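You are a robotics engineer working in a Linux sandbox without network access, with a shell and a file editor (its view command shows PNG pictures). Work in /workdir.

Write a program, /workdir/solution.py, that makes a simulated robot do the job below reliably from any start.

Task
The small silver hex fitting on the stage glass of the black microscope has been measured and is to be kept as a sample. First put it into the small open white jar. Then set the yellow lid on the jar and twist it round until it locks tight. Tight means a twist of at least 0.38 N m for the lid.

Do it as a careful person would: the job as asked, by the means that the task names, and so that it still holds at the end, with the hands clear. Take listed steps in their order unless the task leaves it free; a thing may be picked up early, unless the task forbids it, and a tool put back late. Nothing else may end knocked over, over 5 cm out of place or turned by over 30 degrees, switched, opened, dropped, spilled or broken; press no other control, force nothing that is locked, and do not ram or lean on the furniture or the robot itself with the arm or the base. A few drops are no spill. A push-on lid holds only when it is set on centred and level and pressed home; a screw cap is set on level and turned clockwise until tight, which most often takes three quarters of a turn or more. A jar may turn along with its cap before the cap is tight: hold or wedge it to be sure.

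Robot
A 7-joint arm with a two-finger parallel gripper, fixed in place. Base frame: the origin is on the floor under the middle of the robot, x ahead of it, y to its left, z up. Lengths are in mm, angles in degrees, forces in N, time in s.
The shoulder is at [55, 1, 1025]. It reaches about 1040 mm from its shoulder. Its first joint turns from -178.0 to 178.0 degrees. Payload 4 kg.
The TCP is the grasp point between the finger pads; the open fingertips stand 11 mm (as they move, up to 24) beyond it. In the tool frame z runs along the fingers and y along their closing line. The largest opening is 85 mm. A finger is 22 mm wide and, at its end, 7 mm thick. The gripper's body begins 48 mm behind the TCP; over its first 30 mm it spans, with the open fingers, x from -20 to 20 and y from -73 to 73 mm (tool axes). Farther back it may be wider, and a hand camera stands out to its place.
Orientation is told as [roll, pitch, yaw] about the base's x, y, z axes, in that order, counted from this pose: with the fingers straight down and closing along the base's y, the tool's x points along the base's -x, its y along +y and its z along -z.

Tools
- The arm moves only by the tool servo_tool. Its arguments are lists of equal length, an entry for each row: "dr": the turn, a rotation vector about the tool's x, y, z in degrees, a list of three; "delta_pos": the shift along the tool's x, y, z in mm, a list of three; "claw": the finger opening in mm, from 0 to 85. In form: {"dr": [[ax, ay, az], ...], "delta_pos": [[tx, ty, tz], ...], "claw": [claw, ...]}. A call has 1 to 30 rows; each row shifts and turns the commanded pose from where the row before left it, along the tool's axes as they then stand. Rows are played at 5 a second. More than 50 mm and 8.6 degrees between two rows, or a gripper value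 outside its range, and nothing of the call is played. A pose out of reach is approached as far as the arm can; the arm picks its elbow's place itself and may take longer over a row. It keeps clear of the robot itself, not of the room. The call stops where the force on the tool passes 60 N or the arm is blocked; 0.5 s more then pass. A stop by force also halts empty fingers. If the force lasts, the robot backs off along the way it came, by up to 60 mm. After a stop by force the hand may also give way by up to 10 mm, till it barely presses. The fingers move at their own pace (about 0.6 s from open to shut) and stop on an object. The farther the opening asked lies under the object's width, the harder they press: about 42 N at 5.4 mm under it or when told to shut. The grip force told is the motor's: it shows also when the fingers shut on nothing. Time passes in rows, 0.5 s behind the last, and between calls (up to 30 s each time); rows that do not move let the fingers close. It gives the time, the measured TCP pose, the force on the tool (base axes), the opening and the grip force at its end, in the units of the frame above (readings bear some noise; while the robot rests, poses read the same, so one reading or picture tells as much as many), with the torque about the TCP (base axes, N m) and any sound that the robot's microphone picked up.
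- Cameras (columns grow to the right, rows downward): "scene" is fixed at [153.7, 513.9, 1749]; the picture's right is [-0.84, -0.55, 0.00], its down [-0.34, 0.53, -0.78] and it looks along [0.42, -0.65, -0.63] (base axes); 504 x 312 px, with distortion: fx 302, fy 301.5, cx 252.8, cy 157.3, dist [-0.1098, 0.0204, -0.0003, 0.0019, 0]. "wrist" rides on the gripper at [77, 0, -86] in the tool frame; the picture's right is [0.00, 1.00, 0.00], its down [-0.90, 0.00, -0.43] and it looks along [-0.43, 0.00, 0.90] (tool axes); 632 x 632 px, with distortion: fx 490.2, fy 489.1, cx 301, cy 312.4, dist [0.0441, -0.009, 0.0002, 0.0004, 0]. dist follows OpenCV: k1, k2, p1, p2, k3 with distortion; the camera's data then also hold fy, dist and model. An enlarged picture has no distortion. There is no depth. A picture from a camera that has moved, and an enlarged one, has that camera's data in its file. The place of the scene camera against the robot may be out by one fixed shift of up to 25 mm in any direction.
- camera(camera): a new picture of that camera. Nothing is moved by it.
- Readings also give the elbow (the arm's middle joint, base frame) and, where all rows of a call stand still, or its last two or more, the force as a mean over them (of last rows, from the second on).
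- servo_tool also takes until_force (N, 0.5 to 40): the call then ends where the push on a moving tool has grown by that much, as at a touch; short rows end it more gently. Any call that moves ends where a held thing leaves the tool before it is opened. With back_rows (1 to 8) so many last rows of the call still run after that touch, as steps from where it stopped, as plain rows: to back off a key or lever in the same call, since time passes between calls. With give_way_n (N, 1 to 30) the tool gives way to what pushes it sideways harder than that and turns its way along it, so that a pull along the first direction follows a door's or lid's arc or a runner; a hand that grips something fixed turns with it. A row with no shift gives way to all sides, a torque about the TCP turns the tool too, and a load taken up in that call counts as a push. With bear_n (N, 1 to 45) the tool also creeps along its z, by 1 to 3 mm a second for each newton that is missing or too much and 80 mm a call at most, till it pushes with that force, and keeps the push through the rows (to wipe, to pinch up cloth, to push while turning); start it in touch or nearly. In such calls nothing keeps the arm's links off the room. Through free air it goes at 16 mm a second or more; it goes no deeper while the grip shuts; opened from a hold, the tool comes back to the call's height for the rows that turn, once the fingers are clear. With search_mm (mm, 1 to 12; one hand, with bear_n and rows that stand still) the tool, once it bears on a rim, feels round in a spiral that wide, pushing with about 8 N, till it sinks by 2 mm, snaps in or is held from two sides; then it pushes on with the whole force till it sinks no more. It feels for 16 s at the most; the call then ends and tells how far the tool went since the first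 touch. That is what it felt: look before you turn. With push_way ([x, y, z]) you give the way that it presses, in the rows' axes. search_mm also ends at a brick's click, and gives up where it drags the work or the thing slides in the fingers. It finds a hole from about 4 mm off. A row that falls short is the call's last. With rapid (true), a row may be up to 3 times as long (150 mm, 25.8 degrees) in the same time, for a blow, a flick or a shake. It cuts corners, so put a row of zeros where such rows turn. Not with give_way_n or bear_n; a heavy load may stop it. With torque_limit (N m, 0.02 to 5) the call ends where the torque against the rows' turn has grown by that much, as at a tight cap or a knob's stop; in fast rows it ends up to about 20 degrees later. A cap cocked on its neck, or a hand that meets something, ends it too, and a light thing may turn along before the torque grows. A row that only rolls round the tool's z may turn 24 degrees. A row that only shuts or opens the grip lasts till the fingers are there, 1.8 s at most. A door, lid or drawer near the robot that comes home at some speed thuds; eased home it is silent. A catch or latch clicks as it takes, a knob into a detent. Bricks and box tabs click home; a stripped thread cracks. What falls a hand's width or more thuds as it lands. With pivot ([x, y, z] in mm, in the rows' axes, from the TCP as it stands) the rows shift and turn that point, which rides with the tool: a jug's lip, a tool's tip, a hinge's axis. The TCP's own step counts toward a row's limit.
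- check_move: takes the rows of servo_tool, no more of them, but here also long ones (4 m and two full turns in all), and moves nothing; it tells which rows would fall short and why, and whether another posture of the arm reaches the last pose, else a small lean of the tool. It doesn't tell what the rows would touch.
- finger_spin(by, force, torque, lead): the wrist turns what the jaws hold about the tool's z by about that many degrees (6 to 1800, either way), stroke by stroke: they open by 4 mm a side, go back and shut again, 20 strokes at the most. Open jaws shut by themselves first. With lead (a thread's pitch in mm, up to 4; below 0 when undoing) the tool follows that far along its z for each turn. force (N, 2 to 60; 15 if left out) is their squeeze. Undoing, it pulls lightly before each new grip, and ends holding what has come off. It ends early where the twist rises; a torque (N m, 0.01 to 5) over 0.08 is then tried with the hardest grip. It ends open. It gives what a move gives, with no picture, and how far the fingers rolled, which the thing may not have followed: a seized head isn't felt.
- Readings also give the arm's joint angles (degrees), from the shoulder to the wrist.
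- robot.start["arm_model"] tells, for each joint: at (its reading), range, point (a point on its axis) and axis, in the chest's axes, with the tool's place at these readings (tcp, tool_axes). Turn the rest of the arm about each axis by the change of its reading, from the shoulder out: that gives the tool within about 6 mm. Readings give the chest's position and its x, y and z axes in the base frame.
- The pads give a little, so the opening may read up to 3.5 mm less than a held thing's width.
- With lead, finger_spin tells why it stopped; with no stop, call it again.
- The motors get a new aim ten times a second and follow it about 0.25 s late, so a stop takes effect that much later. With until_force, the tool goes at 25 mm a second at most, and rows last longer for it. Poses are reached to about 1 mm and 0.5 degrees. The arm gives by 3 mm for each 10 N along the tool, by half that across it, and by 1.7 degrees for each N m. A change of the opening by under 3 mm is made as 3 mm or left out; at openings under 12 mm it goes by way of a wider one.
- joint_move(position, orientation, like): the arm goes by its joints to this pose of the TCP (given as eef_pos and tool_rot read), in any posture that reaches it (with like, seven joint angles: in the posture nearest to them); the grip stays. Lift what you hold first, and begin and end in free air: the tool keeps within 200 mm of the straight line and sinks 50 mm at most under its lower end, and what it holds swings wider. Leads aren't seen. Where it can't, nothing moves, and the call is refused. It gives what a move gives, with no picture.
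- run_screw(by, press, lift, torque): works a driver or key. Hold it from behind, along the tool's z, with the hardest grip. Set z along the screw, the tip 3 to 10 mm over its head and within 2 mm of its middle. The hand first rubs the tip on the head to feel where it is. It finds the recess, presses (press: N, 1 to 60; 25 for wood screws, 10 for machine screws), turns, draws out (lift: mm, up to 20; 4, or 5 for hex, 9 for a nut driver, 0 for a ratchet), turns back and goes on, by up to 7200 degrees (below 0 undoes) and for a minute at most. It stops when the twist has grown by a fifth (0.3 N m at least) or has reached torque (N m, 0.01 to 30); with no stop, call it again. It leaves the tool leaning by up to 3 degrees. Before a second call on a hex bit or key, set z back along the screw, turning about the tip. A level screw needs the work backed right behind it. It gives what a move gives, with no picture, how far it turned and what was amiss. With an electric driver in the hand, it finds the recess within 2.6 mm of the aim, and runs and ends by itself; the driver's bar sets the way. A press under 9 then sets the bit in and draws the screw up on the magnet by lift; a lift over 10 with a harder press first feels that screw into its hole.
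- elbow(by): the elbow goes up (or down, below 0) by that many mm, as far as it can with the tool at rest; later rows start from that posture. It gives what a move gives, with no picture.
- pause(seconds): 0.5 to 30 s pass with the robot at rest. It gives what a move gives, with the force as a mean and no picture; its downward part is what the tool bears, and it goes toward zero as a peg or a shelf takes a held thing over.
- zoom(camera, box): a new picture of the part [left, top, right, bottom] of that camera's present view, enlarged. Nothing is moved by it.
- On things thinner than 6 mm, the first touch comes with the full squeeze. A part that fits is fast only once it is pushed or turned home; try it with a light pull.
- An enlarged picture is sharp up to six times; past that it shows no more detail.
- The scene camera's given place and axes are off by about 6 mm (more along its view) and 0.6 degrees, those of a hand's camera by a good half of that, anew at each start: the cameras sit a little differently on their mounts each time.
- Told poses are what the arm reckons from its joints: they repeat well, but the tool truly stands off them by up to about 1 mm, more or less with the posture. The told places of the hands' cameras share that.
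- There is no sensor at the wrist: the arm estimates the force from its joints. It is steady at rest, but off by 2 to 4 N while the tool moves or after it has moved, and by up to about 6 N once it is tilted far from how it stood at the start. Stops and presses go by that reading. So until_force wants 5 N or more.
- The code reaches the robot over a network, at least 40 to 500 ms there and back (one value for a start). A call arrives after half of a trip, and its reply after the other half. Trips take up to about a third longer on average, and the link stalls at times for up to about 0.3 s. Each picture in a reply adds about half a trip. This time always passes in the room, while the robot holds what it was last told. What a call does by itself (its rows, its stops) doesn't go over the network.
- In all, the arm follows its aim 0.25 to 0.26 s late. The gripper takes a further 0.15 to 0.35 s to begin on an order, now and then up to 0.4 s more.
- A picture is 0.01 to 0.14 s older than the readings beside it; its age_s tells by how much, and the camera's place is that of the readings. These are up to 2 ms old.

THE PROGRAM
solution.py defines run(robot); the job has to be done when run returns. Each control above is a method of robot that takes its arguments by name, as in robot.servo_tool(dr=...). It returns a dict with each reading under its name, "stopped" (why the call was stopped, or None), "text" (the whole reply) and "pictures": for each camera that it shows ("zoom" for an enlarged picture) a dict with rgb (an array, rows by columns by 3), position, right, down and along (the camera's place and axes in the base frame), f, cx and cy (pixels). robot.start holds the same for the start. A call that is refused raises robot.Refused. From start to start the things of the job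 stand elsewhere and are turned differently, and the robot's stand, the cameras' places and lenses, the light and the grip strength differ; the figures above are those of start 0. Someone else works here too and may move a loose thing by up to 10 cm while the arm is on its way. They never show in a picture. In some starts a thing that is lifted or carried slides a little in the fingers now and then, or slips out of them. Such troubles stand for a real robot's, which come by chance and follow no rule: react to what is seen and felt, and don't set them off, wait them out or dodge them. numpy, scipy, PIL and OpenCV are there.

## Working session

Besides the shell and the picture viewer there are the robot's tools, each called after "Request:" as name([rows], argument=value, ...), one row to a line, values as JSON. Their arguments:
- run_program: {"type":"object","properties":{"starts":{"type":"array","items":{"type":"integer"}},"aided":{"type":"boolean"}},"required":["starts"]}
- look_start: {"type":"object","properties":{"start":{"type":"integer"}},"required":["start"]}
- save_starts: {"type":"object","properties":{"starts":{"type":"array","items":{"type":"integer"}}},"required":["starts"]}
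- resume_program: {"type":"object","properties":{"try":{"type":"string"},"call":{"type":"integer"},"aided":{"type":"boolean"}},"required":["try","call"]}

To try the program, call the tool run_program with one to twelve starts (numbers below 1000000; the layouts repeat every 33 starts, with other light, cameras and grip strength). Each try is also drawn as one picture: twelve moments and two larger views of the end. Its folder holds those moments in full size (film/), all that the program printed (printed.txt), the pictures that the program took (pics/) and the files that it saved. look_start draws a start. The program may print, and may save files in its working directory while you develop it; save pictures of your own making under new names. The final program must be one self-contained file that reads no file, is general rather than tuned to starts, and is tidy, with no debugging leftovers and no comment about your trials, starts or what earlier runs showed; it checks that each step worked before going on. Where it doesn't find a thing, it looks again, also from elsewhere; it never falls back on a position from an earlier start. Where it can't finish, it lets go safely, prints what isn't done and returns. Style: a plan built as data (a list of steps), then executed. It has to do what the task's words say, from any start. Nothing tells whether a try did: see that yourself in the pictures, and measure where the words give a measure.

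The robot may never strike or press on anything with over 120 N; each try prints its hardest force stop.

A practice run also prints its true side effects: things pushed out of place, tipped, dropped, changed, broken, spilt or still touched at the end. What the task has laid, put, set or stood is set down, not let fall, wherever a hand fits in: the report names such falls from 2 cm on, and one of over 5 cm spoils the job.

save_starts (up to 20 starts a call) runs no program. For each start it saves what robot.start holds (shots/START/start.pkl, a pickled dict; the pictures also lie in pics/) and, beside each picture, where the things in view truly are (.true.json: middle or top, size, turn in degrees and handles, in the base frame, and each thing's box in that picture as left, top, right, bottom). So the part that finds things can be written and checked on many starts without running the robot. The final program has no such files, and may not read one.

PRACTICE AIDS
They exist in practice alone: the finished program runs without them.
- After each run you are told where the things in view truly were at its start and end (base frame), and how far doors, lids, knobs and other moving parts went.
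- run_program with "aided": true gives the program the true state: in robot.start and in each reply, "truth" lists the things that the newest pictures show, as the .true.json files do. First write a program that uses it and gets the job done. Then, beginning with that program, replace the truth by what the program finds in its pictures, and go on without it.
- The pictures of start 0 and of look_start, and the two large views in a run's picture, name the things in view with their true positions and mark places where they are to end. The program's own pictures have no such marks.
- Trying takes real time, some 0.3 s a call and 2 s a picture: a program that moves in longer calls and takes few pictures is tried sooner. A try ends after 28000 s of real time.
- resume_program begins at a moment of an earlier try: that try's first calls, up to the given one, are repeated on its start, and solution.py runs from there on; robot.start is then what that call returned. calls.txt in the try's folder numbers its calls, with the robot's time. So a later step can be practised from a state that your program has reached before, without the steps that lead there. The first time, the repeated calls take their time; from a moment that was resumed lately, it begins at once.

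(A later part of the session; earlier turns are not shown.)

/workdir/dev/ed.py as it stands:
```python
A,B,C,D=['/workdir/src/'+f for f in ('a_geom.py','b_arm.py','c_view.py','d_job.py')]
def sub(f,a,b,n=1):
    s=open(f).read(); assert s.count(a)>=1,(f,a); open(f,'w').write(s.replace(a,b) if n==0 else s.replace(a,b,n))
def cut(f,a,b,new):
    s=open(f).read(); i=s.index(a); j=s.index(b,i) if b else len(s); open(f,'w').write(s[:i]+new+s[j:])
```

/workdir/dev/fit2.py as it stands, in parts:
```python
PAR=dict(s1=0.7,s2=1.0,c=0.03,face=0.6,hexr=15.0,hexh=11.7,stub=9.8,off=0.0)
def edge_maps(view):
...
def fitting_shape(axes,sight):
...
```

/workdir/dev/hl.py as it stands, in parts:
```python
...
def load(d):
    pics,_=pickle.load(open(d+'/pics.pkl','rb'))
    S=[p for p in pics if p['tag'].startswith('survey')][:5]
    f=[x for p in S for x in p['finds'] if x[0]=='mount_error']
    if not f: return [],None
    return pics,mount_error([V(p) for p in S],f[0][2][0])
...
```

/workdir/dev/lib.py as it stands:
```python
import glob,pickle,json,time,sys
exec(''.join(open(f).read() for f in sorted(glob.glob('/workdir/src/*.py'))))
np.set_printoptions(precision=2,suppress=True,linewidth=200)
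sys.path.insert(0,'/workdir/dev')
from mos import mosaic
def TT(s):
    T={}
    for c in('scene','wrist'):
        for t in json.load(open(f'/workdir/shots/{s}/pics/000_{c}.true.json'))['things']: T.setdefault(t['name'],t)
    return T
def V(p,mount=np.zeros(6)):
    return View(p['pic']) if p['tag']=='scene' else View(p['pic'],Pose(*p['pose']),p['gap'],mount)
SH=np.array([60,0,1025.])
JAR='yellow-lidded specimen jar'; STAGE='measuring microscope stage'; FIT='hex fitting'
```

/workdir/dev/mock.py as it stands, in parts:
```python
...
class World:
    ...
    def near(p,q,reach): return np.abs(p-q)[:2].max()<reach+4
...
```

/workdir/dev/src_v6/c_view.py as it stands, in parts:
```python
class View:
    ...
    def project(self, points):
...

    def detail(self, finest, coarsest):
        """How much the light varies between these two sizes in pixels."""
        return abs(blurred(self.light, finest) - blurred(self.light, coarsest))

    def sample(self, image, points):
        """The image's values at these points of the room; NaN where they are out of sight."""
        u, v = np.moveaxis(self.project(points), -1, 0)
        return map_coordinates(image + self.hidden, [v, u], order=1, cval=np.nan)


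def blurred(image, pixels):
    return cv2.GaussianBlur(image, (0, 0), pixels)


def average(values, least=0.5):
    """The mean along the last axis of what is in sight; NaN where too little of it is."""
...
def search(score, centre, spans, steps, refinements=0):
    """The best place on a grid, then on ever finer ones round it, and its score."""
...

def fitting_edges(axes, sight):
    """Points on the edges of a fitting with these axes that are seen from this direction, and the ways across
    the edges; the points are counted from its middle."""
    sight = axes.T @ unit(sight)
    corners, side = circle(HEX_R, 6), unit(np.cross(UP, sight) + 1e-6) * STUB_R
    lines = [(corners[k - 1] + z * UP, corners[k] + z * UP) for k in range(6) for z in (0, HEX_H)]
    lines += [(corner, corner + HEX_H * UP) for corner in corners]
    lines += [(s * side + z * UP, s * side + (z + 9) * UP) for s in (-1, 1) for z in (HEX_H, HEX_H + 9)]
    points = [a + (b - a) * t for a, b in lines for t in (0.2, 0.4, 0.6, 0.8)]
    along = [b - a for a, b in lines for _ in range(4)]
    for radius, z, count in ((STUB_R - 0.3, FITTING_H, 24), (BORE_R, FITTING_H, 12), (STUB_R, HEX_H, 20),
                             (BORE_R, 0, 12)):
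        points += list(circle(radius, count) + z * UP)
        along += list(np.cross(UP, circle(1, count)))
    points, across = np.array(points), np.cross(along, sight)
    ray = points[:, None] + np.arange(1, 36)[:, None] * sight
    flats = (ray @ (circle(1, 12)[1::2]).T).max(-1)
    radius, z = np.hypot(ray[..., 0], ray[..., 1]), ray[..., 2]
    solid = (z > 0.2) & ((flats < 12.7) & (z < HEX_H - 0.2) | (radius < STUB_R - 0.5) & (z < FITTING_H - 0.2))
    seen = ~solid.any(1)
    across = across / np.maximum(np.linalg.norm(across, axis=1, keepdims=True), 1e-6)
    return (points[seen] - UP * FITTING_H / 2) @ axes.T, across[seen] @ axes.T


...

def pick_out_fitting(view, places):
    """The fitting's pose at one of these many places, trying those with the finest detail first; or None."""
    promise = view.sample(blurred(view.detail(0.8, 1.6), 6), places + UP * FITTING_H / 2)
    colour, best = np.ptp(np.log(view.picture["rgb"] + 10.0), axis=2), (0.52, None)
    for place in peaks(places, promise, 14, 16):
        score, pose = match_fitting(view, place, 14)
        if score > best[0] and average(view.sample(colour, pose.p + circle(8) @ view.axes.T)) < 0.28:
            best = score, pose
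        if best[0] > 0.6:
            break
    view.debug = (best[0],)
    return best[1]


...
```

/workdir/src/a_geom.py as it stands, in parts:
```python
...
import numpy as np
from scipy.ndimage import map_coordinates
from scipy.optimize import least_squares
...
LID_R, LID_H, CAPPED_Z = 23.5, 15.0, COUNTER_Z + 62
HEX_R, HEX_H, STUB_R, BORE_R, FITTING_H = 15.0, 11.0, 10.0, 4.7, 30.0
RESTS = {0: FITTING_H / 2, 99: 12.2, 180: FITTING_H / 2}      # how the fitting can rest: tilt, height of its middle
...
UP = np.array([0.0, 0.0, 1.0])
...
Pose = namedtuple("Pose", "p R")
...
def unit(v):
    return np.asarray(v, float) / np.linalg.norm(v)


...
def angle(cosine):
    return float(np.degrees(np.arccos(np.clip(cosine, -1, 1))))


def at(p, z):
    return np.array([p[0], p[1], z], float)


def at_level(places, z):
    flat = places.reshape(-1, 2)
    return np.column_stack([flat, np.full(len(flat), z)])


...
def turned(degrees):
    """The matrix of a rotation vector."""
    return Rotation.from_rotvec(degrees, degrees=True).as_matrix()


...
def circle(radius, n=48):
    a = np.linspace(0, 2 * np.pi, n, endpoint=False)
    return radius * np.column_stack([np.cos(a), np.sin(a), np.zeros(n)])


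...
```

```bash
cd /workdir && cat >> dev/fit2.py <<'E'
PAR.update(s3=0)
_em=edge_maps
def fit_fitting(view, tilt, heading, near, reach, step, width, refinements=0):
    axes, z = turned(UP * heading) @ turned((0, tilt, 0)) @ turned(UP * 30), near[2] + RESTS[tilt]
    mid=at(near,z)
    points, along, faces = fitting_shape(axes, view.position - mid)
    d=view.project(mid+points+0.1*along)-view.project(mid+points); way=-(d[:,0]+1j*d[:,1])**2; way/=abs(way)+1e-9
    a,b,busy=edge_maps(view)
    if width>1 and PAR['s3']:
        if getattr(view,'_p3',None)!=PAR: view._r=[blurred(np.nan_to_num(m),PAR['s3'])+view.hidden for m in (a,b)]; view._p3=dict(PAR)
        a,b=view._r
    def outline(places):
        P=at_level(places,z)[:,None]
        u,v=np.moveaxis(view.project(P+points),-1,0)
        e=map_coordinates(a,[v,u],order=1,cval=np.nan)*way.real+map_coordinates(b,[v,u],order=1,cval=np.nan)*way.imag
        u,v=np.moveaxis(view.project(P+faces),-1,0)
        return np.nan_to_num(e).mean(1)-PAR['face']*np.nan_to_num(map_coordinates(busy,[v,u],order=1,cval=np.nan),nan=.5).mean(1)
    place, score = search(outline, near[:2], (reach, reach), (step, step), refinements)
    return score, Pose(at(place, z), axes)
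E
python dev/fev.py new "[dict(c=c,face=f,s1=s1,s2=s2,s3=s3) for c,f,s1,s2,s3 in ((.015,.3,.7,.6,0),(.015,.3,.7,.6,1.5),(.015,.3,.7,.3,1.5),(.01,.25,.7,.6,1),(.015,.3,.9,.3,0))]" 3 | sed 's/rank[^]]*]//'; python - <<'E'
import pickle,numpy as np
S=pickle.load(open('/workdir/dev/fset.pkl','rb')); R=pickle.load(open('/tmp/fev.pkl','rb'))
for s,r in zip(S,R):
    if r[0]<0.4 or r[3]>0.29 or r[2]>7: print(s['name'],s['k'],s['stage'],s['tilt'],round(s['dist']),r.round(2))
E
```

```text
{'c': 0.015, 'face': 0.3, 's1': 0.7, 's2': 0.6, 's3': 0} 74s
   stage 54 bad 0 true [0.41 0.47 0.48 0.54] false [0.21 0.27 0.33]  err [0.53 0.53]
   stand 34 bad 0 true [0.44 0.48 0.51 0.55] false [0.06 0.14 0.27]  err [0.27 0.27]
   lie 43 bad 1 true [0.04 0.38 0.41 0.53] false [0.09 0.17 0.21]  err [0.93 0.8 ]
{'c': 0.015, 'face': 0.3, 's1': 0.7, 's2': 0.6, 's3': 1.5} 69s
   stage 54 bad 0 true [0.41 0.47 0.48 0.54] false [0.21 0.27 0.33]  err [0.53 0.53]
   stand 34 bad 0 true [0.44 0.48 0.51 0.55] false [0.05 0.15 0.27]  err [0.27 0.27]
   lie 43 bad 1 true [0.04 0.38 0.41 0.53] false [0.1  0.17 0.25]  err [0.93 0.8 ]
{'c': 0.015, 'face': 0.3, 's1': 0.7, 's2': 0.3, 's3': 1.5} 79s
   stage 54 bad 0 true [0.4  0.45 0.47 0.53] false [0.22 0.27 0.32]  err [0.53 0.53]
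   stand 34 bad 0 true [0.4  0.45 0.48 0.53] false [0.08 0.16 0.26]  err [0.27 0.27]
   lie 43 bad 0 true [0.01 0.36 0.41 0.52] false [0.12 0.18 0.23]  err [0.8 0.8]
{'c': 0.01, 'face': 0.25, 's1': 0.7, 's2': 0.6, 's3': 1} 82s
   stage 54 bad 0 true [0.42 0.48 0.5  0.55] false [0.21 0.27 0.32]  err [0.53 0.53]
   stand 34 bad 0 true [0.45 0.47 0.51 0.55] false [0.1  0.17 0.29]  err [0.27 0.27]
   lie 43 bad 1 true [0.06 0.37 0.41 0.52] false [0.13 0.19 0.22]  err [0.93 0.8 ]
{'c': 0.015, 'face': 0.3, 's1': 0.9, 's2': 0.3, 's3': 0} 93s
   stage 54 bad 0 true [0.39 0.44 0.47 0.53] false [0.23 0.28 0.34]  err [0.27 0.53]
   stand 34 bad 0 true [0.39 0.47 0.49 0.53] false [0.09 0.16 0.27]  err [0.27 0.27]
   lie 43 bad 1 true [0.04 0.39 0.42 0.54] false [0.12 0.18 0.24]  err [0.8 0.8]
071_start10 7 True 0 263 [0.39 1.   0.   0.24 0.   0.8 ]
071_start8 33 False 99 295 [0.37 1.   0.   0.11 0.93 0.53]
071_start8 39 False 99 277 [0.31 1.   0.   0.16 0.53 0.  ]
074_start13 13 True 0 301 [ 0.44  1.   18.    0.34 -1.33  0.27]
074_start14 19 False 0 259 [ 0.39  1.    0.    0.1   0.8  -0.27]
074_start14 25 False 99 251 [0.4  1.   3.   0.12 0.53 0.53]
074_start14 26 False 99 176 [0.39 1.   0.   0.13 0.93 1.33]
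074_start14 49 False 99 254 [ 4.00e-02  1.00e+00  9.90e+01  1.60e-01 -8.00e-01 -2.53e+00]
074_start14 51 False 99 256 [ 0.29  0.    0.    0.17  2.93 -7.07]
074_start2 14 True 0 263 [0.39 1.   0.   0.21 1.07 3.73]
```

```bash
cd /workdir && cat > /tmp/e.py <<'E'
exec(open('dev/ed.py').read())
sub(A,"from scipy.ndimage import map_coordinates","from scipy.ndimage import gaussian_filter, map_coordinates")
sub(A,"15.0, 11.0, 10.0, 4.7, 30.0","15.0, 11.7, 9.8, 4.7, 30.0")
sub(C,'''    def detail(self, finest''','''    @functools.cached_property
    def edges(self):
        """For each pixel a complex number: its size tells how sharp an edge is there, half its angle the way across."""
        down, right = np.gradient(gaussian_filter(self.light, 0.7))
        change = (right + 1j * down) ** 2
        return gaussian_filter(change, 0.6) / (gaussian_filter(abs(change), 0.6) + 0.015 ** 2)

    def detail(self, finest''')
sub(C,'''def blurred(image, pixels):
    return cv2.GaussianBlur(image, (0, 0), pixels)


''','')
sub(C,"blurred(","gaussian_filter(",0)
cut(C,"def fitting_edges(","def fit_fitting(",'''def fitting_edges(sight):
    """Points on the edges of an upright fitting that are seen from this direction, and the ways along the edges."""
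    corners, side = circle(HEX_R, 6), unit(np.cross(UP, sight) + 1e-6) * STUB_R
    lines = [(corners[k - 1] + z * UP, corners[k] + z * UP) for k in range(6) for z in (0, HEX_H)]
    lines += [(corner, corner + HEX_H * UP) for corner in corners]
    lines += [(s * side + z * UP, s * side + (z + 9) * UP) for s in (-1, 1) for z in (HEX_H, HEX_H + 9)]
    points = [a + (b - a) * t for a, b in lines for t in (0.2, 0.4, 0.6, 0.8)]
    along = [b - a for a, b in lines for _ in range(4)]
    for radius, z, count in ((STUB_R - 0.3, FITTING_H, 24), (BORE_R, FITTING_H, 12), (STUB_R, HEX_H, 20)):
        points += list(circle(radius, count) + z * UP)
        along += list(np.cross(UP, circle(1, count)))
    ray = np.array(points)[:, None] + np.arange(1, 36)[:, None] * sight
    flats = (ray @ (circle(1, 12)[1::2]).T).max(-1)
    radius, z = np.hypot(ray[..., 0], ray[..., 1]), ray[..., 2]
    solid = (z > 0.2) & ((flats < 12.7) & (z < HEX_H - 0.2) | (radius < STUB_R - 0.5) & (z < FITTING_H - 0.2))
    return np.array(points)[~solid.any(1)], np.array(along)[~solid.any(1)]


def fitting_faces(sight):
    """Points on the flat faces of an upright fitting that are turned toward this direction."""
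    faces = [(UP, circle(7.3, 12) + FITTING_H * UP), (-UP, np.vstack([circle(9, 12), circle(4, 6)]))]
    faces += [(out, [13 * out + aside * np.cross(UP, out) + z * UP for aside in (-3, 0, 3) for z in (4, 7)])
              for out in circle(1, 12)[1::2]]
    return np.vstack([points for out, points in faces if out @ sight > 0.35])


''')
cut(C,"def fit_fitting(","def pick_out_fitting(",'''def fit_fitting(view, tilt, heading, near, reach, step, refinements=0):
    """The best score and pose of a fitting that rests so near this place: the picture has edges along its edges,
    and none on its faces."""
    axes, z = turned(UP * heading) @ turned((0, tilt, 0)) @ turned(UP * 30), near[2] + RESTS[tilt]
    middle = at(near, z)
    sight = unit(view.position - middle) @ axes
    (points, along), faces = fitting_edges(sight), fitting_faces(sight)
    points, faces = ((part - UP * FITTING_H / 2) @ axes.T for part in (points, faces))
    runs = view.project(middle + points + 0.1 * along @ axes.T) - view.project(middle + points)
    expected = -np.exp(2j * np.arctan2(runs[:, 1], runs[:, 0]))

    def likeness(places):
        on_edges, on_faces = (view.sample(view.edges, at_level(places, z)[:, None] + part) for part in (points, faces))
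        return np.nan_to_num((on_edges / expected).real).mean(1) - 0.3 * np.nan_to_num(abs(on_faces), nan=0.5).mean(1)

    place, score = search(likeness, near[:2], (reach, reach), (step, step), refinements)
    return score, Pose(at(place, z), axes)


def match_fitting(view, near, reach):
    """The best score and pose of the fitting's middle, as it stands or lies on the level of near."""
    ways = [(tilt, heading) for tilt in RESTS for heading in range(0, 360 if tilt % 180 else 60, 20)]
    rough = [(*fit_fitting(view, *way, near, reach, 2.0), *way) for way in ways]
    return max((fit_fitting(view, tilt, heading + turn, at(pose.p, near[2]), 2.4, 0.8, 1)
                for _, pose, tilt, heading in sorted(rough, key=lambda fit: -fit[0])[:3] for turn in (-8, -4, 0, 4, 8)),
               key=lambda fit: fit[0])


def find_fitting(view, near, reach):
    """The fitting's pose in a near view, or None."""
    score, pose = match_fitting(view, near, reach)
    view.debug = (score, angle(pose.R[2, 2]))
    return pose if score > 0.31 else None


''')
sub(C,"(0.52, None)","(0.33, None)")
sub(C,"best[0] > 0.6","best[0] > 0.43")
E
python /tmp/e.py && sed -i 's/blurred(/gaussian_filter(/' dev/fev.py && python dev/fev.py old "[None]" 4
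```

```text
None 162s
   stage 54 bad 0 true [0.44 0.49 0.51 0.56] false [0.25 0.3  0.34] rank [ 0.  2.  3. 18.] err [0.53 0.53]
   stand 34 bad 0 true [0.47 0.52 0.54 0.57] false [0.12 0.2  0.28] rank [1. 2. 5. 5.] err [0.27 0.27]
   lie 43 bad 1 true [0.08 0.43 0.45 0.55] false [0.14 0.21 0.29] rank [ 0.  1.  3. 99.] err [0.93 0.8 ]
```

```bash
cd /workdir; wc -l src/*.py; cat src/a_geom.py src/b_arm.py
```

```text
  270 src/a_geom.py
  140 src/b_arm.py
  368 src/c_view.py
  738 src/d_job.py
 1516 total
"""Put the hex fitting from the microscope's stage glass into the jar and screw the yellow lid on tight.

Lengths are in mm, angles in degrees and forces in N. Everything is found with the cameras. One hand cannot
hold the jar and turn the lid, so for the last twist the jar is wedged between the counter and the front of
the microscope's base, and afterwards it is put back where it stood.
"""
import contextlib
import functools
import itertools
from collections import Counter, namedtuple

import cv2
import numpy as np
from scipy.ndimage import gaussian_filter, map_coordinates
from scipy.optimize import least_squares
from scipy.sparse.csgraph import dijkstra
from scipy.spatial.transform import Rotation

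# The workplace and the things, heights above the floor.
COUNTER_Z = 914.0
CLUTTER_Z = COUNTER_Z + 65        # nothing loose on the counter is taller
GLASS_Z, GLASS_HALF = 1140.0, 75.0
BASE_FRONT = -140.0               # from the lens axis to the front of the microscope's base
COUNTER_EDGE = -264.0             # from the lens axis to the counter's front edge
JAR_R, NECK_R, MOUTH_R, RIM_Z = 28.0, 21.0, 18.0, COUNTER_Z + 58
LID_R, LID_H, CAPPED_Z = 23.5, 15.0, COUNTER_Z + 62
HEX_R, HEX_H, STUB_R, BORE_R, FITTING_H = 15.0, 11.7, 9.8, 4.7, 30.0
RESTS = {0: FITTING_H / 2, 99: 12.2, 180: FITTING_H / 2}      # how the fitting can rest: tilt, height of its middle
COUNTER_SPOTS = [(-110, 400), (-110, 620), (-140, 260), (90, 420), (-140, 820)]     # in the microscope's frame
LANDING_SPOTS = [(-110, 300), (-200, 80), (-110, 480), (60, 290), (-200, -130)]     # likewise

# The robot.
MAST, MAST_R = (-50.0, 185.0), 36.0           # the post behind the arm
ARM_R = 80.0
CAMERA, CAMERA_AIM = np.array([77.0, 0.0, -86.0]), np.array([-0.43, 0.0, 0.90])
FINGERTIP = 23.6                  # beyond the TCP when the fingers are shut
GIVE = 0.4                        # about how far the arm gives, mm for each N

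# How things are handled.
FITTING_GRIP = 13.0               # from the fitting's middle to where it is taken
CAP_GRIP_Z = COUNTER_Z + 69
JAR_GRIP_Z, LIFT = COUNTER_Z + 56.5, 12.0
JAR_TILTS = (30.0, 70.0, 50.0)    # of the hand that carries the jar; the flat ones reach under the stage
BEFORE_BASE, BESIDE_BASE = 180.0, 220.0
WEDGE_Y, LANE_X, LANE_Y = 52.0, -206.0, 420.0       # between the dial and the feed screw, and the free way there
THREAD, THREAD_PUSH = 400.0, 14.0             # a turn and a push that run the lid down its thread
EDGE_SIDE = 64.0                  # where the fingers bear on the lid's edge, from straight opposite the base
EDGE_SLOPE, EDGE_STROKE = 40.0, 14.0          # how their tips slope there, and how far they may drive the edge
EDGE_FORCE = np.array([-33.0, 13.0, 40.0])    # on the hand at the end of a twist, in the microscope's frame
TIGHT = 0.38                      # N m
ATTEMPTS = 12

# The microscope and its surroundings in its own frame: x toward the wall, y to the left.
BOXES = np.array([
    (-118, 118, -210, 210, 1080, 1140),       # stage
    (-124, 124, -124, 124, 1005, 1080),       # cross slide
    (-140, 295, -178, 178, 914, 1008),        # base
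    (-216, -118, -92, -34, 1032, 1092),       # feed screw
    (-168, -137, 96, 126, 963, 993),          # lamp dial
    (35, 155, -48, 48, 1310, 1900),           # head
    (148, 285, -75, 75, 1005, 1900),          # column
    (-150, 330, -900, -215, 914, 1200),       # readout
    (60, 330, -900, -150, 1200, 1900),        # monitor
    (300, 900, -2000, 2000, 0, 3000),         # wall
], float)
POSTS = [(42.0, 1260.0, 1293.0), (35.0, 1290.0, 1900.0)]     # ring light and lens: radius, bottom, top

UP = np.array([0.0, 0.0, 1.0])
TOOL_AT_ZERO = np.diag([-1.0, 1.0, -1.0])
Pose = namedtuple("Pose", "p R")
Hold = namedtuple("Hold", "name gap hand thing")


class Setback(Exception):
    """A step did not work this time."""


def unit(v):
    return np.asarray(v, float) / np.linalg.norm(v)


def wrap(degrees, period=360.0):
    return (degrees + period / 2) % period - period / 2


def toward(heading):
    return np.array([np.cos(np.radians(heading)), np.sin(np.radians(heading)), 0.0])


def bearing(v):
    return float(np.degrees(np.arctan2(v[1], v[0])))


def angle(cosine):
    return float(np.degrees(np.arccos(np.clip(cosine, -1, 1))))


def at(p, z):
    return np.array([p[0], p[1], z], float)


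def at_level(places, z):
    flat = places.reshape(-1, 2)
    return np.column_stack([flat, np.full(len(flat), z)])


def apart(p, q):
    return float(np.hypot(p[0] - q[0], p[1] - q[1]))


def turned(degrees):
    """The matrix of a rotation vector."""
    return Rotation.from_rotvec(degrees, degrees=True).as_matrix()


def turn_between(R0, R1):
    """The rotation vector from R0 to R1 in the axes of R0."""
    return Rotation.from_matrix(R0.T @ R1).as_rotvec(degrees=True)


def tool(heading, tilt=0.0):
    """Tool axes with the fingers raised by tilt toward the heading, closing level, the camera on top."""
    ahead, s, c = toward(heading), np.sin(np.radians(tilt)), np.cos(np.radians(tilt))
    x, z = ahead * c + UP * s, ahead * s - UP * c
    return np.column_stack([x, np.cross(z, x), z])


def heading_of(R):
    return bearing(np.cross(UP, R[:, 1]))


def tilt_of(R):
    return angle(-R[2, 2])


def shifted(pose, by):
    return Pose(pose.p + by, pose.R)


def between(a, b, step, degrees):
    """Evenly spaced poses on the straight way from a (left out) to b."""
    turn = turn_between(a.R, b.R)
    n = int(max(1, np.ceil(np.linalg.norm(b.p - a.p) / step), np.ceil(np.linalg.norm(turn) / degrees)))
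    return [Pose(a.p + (b.p - a.p) * k / n, a.R @ turned(turn * k / n)) for k in range(1, n + 1)]


def moved_with(hand, then, thing):
    """Where a thing is that lay so when the hand, which has held it since, was at the pose then."""
    turn = hand.R @ then.R.T
    return Pose(hand.p + turn @ (thing.p - then.p), turn @ thing.R)


def standing(hand, thing, place):
    """The pose of the hand that stands the thing in it at this place: upright, or on its head if it is so now."""
    turn = Rotation.align_vectors([UP if thing.R[2, 2] > -0.7 else -UP], [thing.R[:, 2]])[0].as_matrix()
    return Pose(place + turn @ (hand.p - thing.p), turn @ hand.R)


def spun(pose, place, degrees):
    """The pose, turned about the vertical through this place."""
    turn = turned(UP * degrees)
    return Pose(place + turn @ (pose.p - place), turn @ pose.R)


def grid(centre, spans, steps):
    axes = [c + np.arange(-span, span + step / 2, step) for c, span, step in zip(centre, spans, steps)]
    return np.stack(np.meshgrid(*axes, indexing="ij"), -1)


def circle(radius, n=48):
    a = np.linspace(0, 2 * np.pi, n, endpoint=False)
    return radius * np.column_stack([np.cos(a), np.sin(a), np.zeros(n)])


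def cheapest_chain(costs, passable):
    """The cheapest chain of passable links from the first node to the last, without the first; or None."""
    passable = functools.cache(passable)
    while True:
        _, before = dijkstra(costs, indices=0, return_predecessors=True)
        chain = [len(costs) - 1]
        while before[chain[0]] >= 0:
            chain.insert(0, before[chain[0]])
        if len(chain) == 1:
            return None
        links = list(zip(chain, chain[1:]))
        blocked = next((link for link in links[-1:] + links if not passable(*link)), None)
        if blocked is None:
            return chain[1:]
        costs[blocked] = np.inf


def cheapest_picks(costs, changes):
    """One column for each row of costs, so that these and the costs of changing column are least; or None."""
    totals = [costs[0]]
    for row in costs[1:]:
        totals.append((totals[-1][:, None] + changes).min(0) + row)
    picks = [totals[-1].argmin()]
    for total in totals[-2::-1]:
        picks.insert(0, (total + changes[:, picks[0]]).argmin())
    return picks if np.isfinite(totals[-1].min()) else None


def box_edges(*spans):
    axes = [np.linspace(lo, hi, int(abs(hi - lo) / 12) + 2) for lo, hi in spans]
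    return [p for p in itertools.product(*axes) if sum(v in span for v, span in zip(p, spans)) >= 2]


def finger_parts(opening):
    """Points on the edges of each finger's pad and links, in the tool frame."""
    half, tip = opening / 2, 24 - opening ** 2 / 560
    parts = [((-11, 11), (half, half + 9), (tip - 40, tip)),
             ((-14, 14), (half + 3, half + 26), (tip - 62, tip - 36)),
             ((-18, 18), (half / 2 + 12, half / 2 + 52), (-80, tip - 62))]
    return [np.array(box_edges(*part)) * (1, side, 1) for part in parts for side in (-1, 1)]


@functools.cache
def hand_points(opening):
    """Points on the outside of the hand, its camera and the wrist, in the tool frame; with no opening, no fingers."""
    camera = [(x, y, z) for x, z in ((77, -115), (88, -109), (99, -103), (93, -93), (87, -84), (66, -95))
              for y in (-14, 0, 14)]
    housings = box_edges((-55, -32), (-20, 20), (-122, -85)) + box_edges((35, 81), (-51, 51), (-167, -140))
    wrist = [circle(38 if z > -250 else 48, 16) + z * UP for z in range(-350, -70, 25)]
    return np.vstack([camera, housings] + wrist + (finger_parts(opening) if opening else []))


class Site:
    """The microscope's frame and the room that it leaves."""

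    def __init__(self, centre, yaw):
        self.origin, self.yaw, self.axes = at(centre, 0), yaw, turned(UP * yaw)

    def local(self, points):
        return (points - self.origin) @ self.axes

    def point(self, x, y, z):
        return self.origin + self.axes @ (x, y, z)

    def below(self, point):
        """The place on the stage or the counter under a point."""
        x, y, z = self.local(point)
        return at(point, GLASS_Z if abs(x) < BOXES[0, 1] and abs(y) < BOXES[0, 3] and z >= GLASS_Z else COUNTER_Z)

    def distance(self, points):
        """How far each point is from the microscope and the mast."""
        p = self.local(points)
        out = np.maximum(BOXES[:, 0::2] - p[..., None, :], p[..., None, :] - BOXES[:, 1::2])
        gaps = [np.linalg.norm(np.maximum(out, 0), axis=-1).min(-1),
                np.linalg.norm(points[..., :2] - MAST, axis=-1) - MAST_R]
        r, z = np.hypot(p[..., 0], p[..., 1]), p[..., 2]
        gaps += [np.hypot(np.maximum(r - radius, 0), z - np.clip(z, lo, hi)) for radius, lo, hi in POSTS]
        return np.min(gaps, axis=0)

    def open_places(self, near, reach, eye):
        """Places round near, on the stage or the counter as that is, where a small thing shows from this eye."""
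        places = at_level(grid(near[:2], (reach, reach), (4, 4)), near[2])
        x, y, _ = self.local(places).T
        places = places[(abs(x) < BOXES[0, 1] - 12) & (abs(y) < BOXES[0, 3] - 12) if near[2] >= GLASS_Z
                        else x > COUNTER_EDGE + 15]
        gaps = self.distance(np.linspace(places + UP * 15, eye, 16))
        return places[(gaps[0] > 12) & (gaps.min(0) > 4)]

    def clearance(self, poses, opening, floor=0.0, things=()):
        """A row each for the microscope, a floor and these loose things: its gap to the hand at each pose."""
        points = np.array([pose.p + hand_points(opening) @ pose.R.T for pose in poses])
        gaps = [self.distance(points), points[..., 2] - floor]
        for thing in things:
            beside = np.linalg.norm((points - thing)[..., :2], axis=-1) - JAR_R
            gaps.append(np.hypot(np.maximum(beside, 0), np.maximum(points[..., 2] - thing[2] - 6, 0)))
        return np.min(gaps, axis=2)


class Kinematics:
    """The arm's geometry, from the model that the robot tells."""

    def __init__(self, start):
        model, chest = start["arm_model"], np.array(start["chest position"])
        self.angles, self.limits = np.array(model["at"]), np.array(model["range"], float)
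        self.points = np.array(model["point"]) + chest
        self.axes = np.array([unit(axis) for axis in model["axis"]])
        self.tcp = Pose(np.array(model["tcp"]) + chest, np.array(model["tool_axes"]).T)
        self.shoulder = at(self.points[0], self.points[1][2])
        self.upper_arm = float(np.linalg.norm(self.points[3] - self.points[1]))
        self.forearm = float(np.linalg.norm(self.points[5] - self.points[3]))
        self.hand_length = float((self.tcp.p - self.points[5]) @ self.tcp.R[:, 2])

    def pose(self, joints):
        R, shift = np.eye(3), np.zeros(3)
        for turn, point in zip(turned(self.axes * (joints - self.angles)[:, None]), self.points):
            shift, R = shift + R @ (point - turn @ point), R @ turn
        return Pose(R @ self.tcp.p + shift, R @ self.tcp.R)

    def wrist(self, pose):
        return pose.p - self.hand_length * pose.R[:, 2] - self.shoulder

    def posture(self, pose):
        """The joint angles that reach the pose with the wrist bent forward and the elbow up, or aside from the mast."""
        wrist, upper, fore = self.wrist(pose), self.upper_arm, self.forearm
        reach, ahead = min(np.linalg.norm(wrist), upper + fore - 1), bearing(wrist)
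        rise = angle((reach ** 2 + upper ** 2 - fore ** 2) / (2 * upper * reach))
        aside = turned(unit(wrist) * np.clip(1.5 * (ahead - 70), 0, 50))
        elbow = aside @ turned(toward(ahead - 90) * rise) @ unit(wrist) * upper
        swing = ahead + wrap(bearing(elbow) - ahead, 180)
        lean = np.degrees(np.arctan2(elbow @ toward(swing), elbow[2]))
        R = turned(UP * swing) @ turned((0, lean, 0))
        forearm = R.T @ unit(wrist - elbow)
        twist, bend = bearing(forearm), angle(forearm[2])
        hand = (R @ turned(UP * twist) @ turned((0, bend, 0))).T @ pose.R
        return np.array([swing, lean, -twist, bend, -bearing(hand[:, 2]), angle(hand[2, 2]), bearing(hand[2])])

    def links(self, joints):
        """Points along the upper arm and the forearm."""
        R = turned(UP * joints[0]) @ turned((0, joints[1], 0))
        elbow = self.shoulder + self.upper_arm * R[:, 2]
        wrist = elbow + self.forearm * (R @ turned(-UP * joints[2]) @ turned((0, joints[3], 0)))[:, 2]
        return np.vstack([np.linspace(self.shoulder, elbow, 6), np.linspace(elbow, wrist, 9)])

    def ease(self, pose):
        """Up to 1 where the arm holds this pose freely; below 0 where it is stretched, folded or locked straight."""
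        wrist, joints = self.wrist(pose), self.posture(pose)
        slack = self.upper_arm + self.forearm - np.linalg.norm(wrist)
        spare = np.minimum(joints - self.limits[:, 0], self.limits[:, 1] - joints).min()
        return min(1, (slack - 8) / 70, (np.hypot(*wrist[:2]) - 90) / 90, (joints[5] - 10) / 25, (spare - 3) / 12)


class Arm:
    """Moves of the tool to poses in the base frame."""

    def __init__(self, robot):
        self.robot, self.reading, self.claw = robot, robot.start, 85.0
        self.kinematics = Kinematics(robot.start)

    @property
    def pose(self):
        turn = Rotation.from_euler("xyz", self.reading["tool_rot"], degrees=True).as_matrix()
        return Pose(np.array(self.reading["eef_pos"], float), turn @ TOOL_AT_ZERO)

    @property
    def joints(self):
        return np.array(self.reading["joint angles"], float)

    @property
    def force(self):
        return np.array(self.reading.get("mean force", self.reading["wrist_force"]), float)

    @property
    def torque(self):
        return np.array(self.reading["ft_torque"], float)

    @property
    def gap(self):
        return self.reading["finger_gap"]

    def rows(self, poses):
        pairs = list(zip([self.pose] + poses, poses))
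        return {"dr": [turn_between(a.R, b.R).tolist() for a, b in pairs],
                "delta_pos": [(a.R.T @ (b.p - a.p)).tolist() for a, b in pairs],
                "claw": [float(self.claw)] * len(pairs)}

    def play(self, poses, **options):
        """Play one row for each pose; tells why the arm stopped early, or None."""
        rows = self.rows(poses)
        for first in range(0, len(poses), 30):
            self.reading = self.robot.servo_tool(**{k: v[first:first + 30] for k, v in rows.items()}, **options)
            if self.reading["stopped"]:
                return self.reading["stopped"]
        return None

    def move(self, *goals, step=30.0, **options):
        """Go straight from goal to goal, with a halt after each long stretch; it is a setback not to arrive."""
        poses = []
        for a, b in zip((self.pose,) + goals, goals):
            poses += between(a, b, step, 7.0) + [b] * int(np.linalg.norm(b.p - a.p) > step)
        stopped = self.play(poses, **options)
        if not stopped and np.linalg.norm(self.pose.p - goals[-1].p) > 6:
            stopped = self.play(between(self.pose, goals[-1], step, 7.0), **options)
        if stopped or np.linalg.norm(self.pose.p - goals[-1].p) > 8:
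            raise Setback(f"the arm did not get there ({stopped or 'out of reach'})")

    def settle(self, goal, **options):
        """Go to the goal, and once more if much error is left."""
        self.move(goal, **options)
        if np.linalg.norm(self.pose.p - goal.p) > 1.2 or np.linalg.norm(turn_between(self.pose.R, goal.R)) > 1:
            self.move(goal, **options)

    def feel(self, by, force=6.0):
        """Creep along this shift; tells whether something was touched."""
        return bool(self.play(between(self.pose, shifted(self.pose, by), 2.0, 7.0), until_force=force))

    def grip(self, opening):
        if opening != self.claw:
            self.claw = opening
            self.play([self.pose])

    def rest(self):
        self.play([self.pose] * 2)

    def unload(self):
        """Give way to what the tool presses on, so that nothing springs when the fingers open."""
        for _ in range(3):
            if np.linalg.norm(self.force) > 6:
                self.play(between(self.pose, shifted(self.pose, self.force * GIVE), 4.0, 7.0))

    def swing(self, pose):
        """Go by the joints to the pose."""
        angles = Rotation.from_matrix(pose.R @ TOOL_AT_ZERO).as_euler("xyz", degrees=True)
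        self.reading = self.robot.joint_move(position=pose.p.tolist(), orientation=angles.tolist(),
                                             like=self.kinematics.posture(pose).tolist())
        if self.reading["stopped"]:
            raise Setback(f"the arm did not get there ({self.reading['stopped']})")
```

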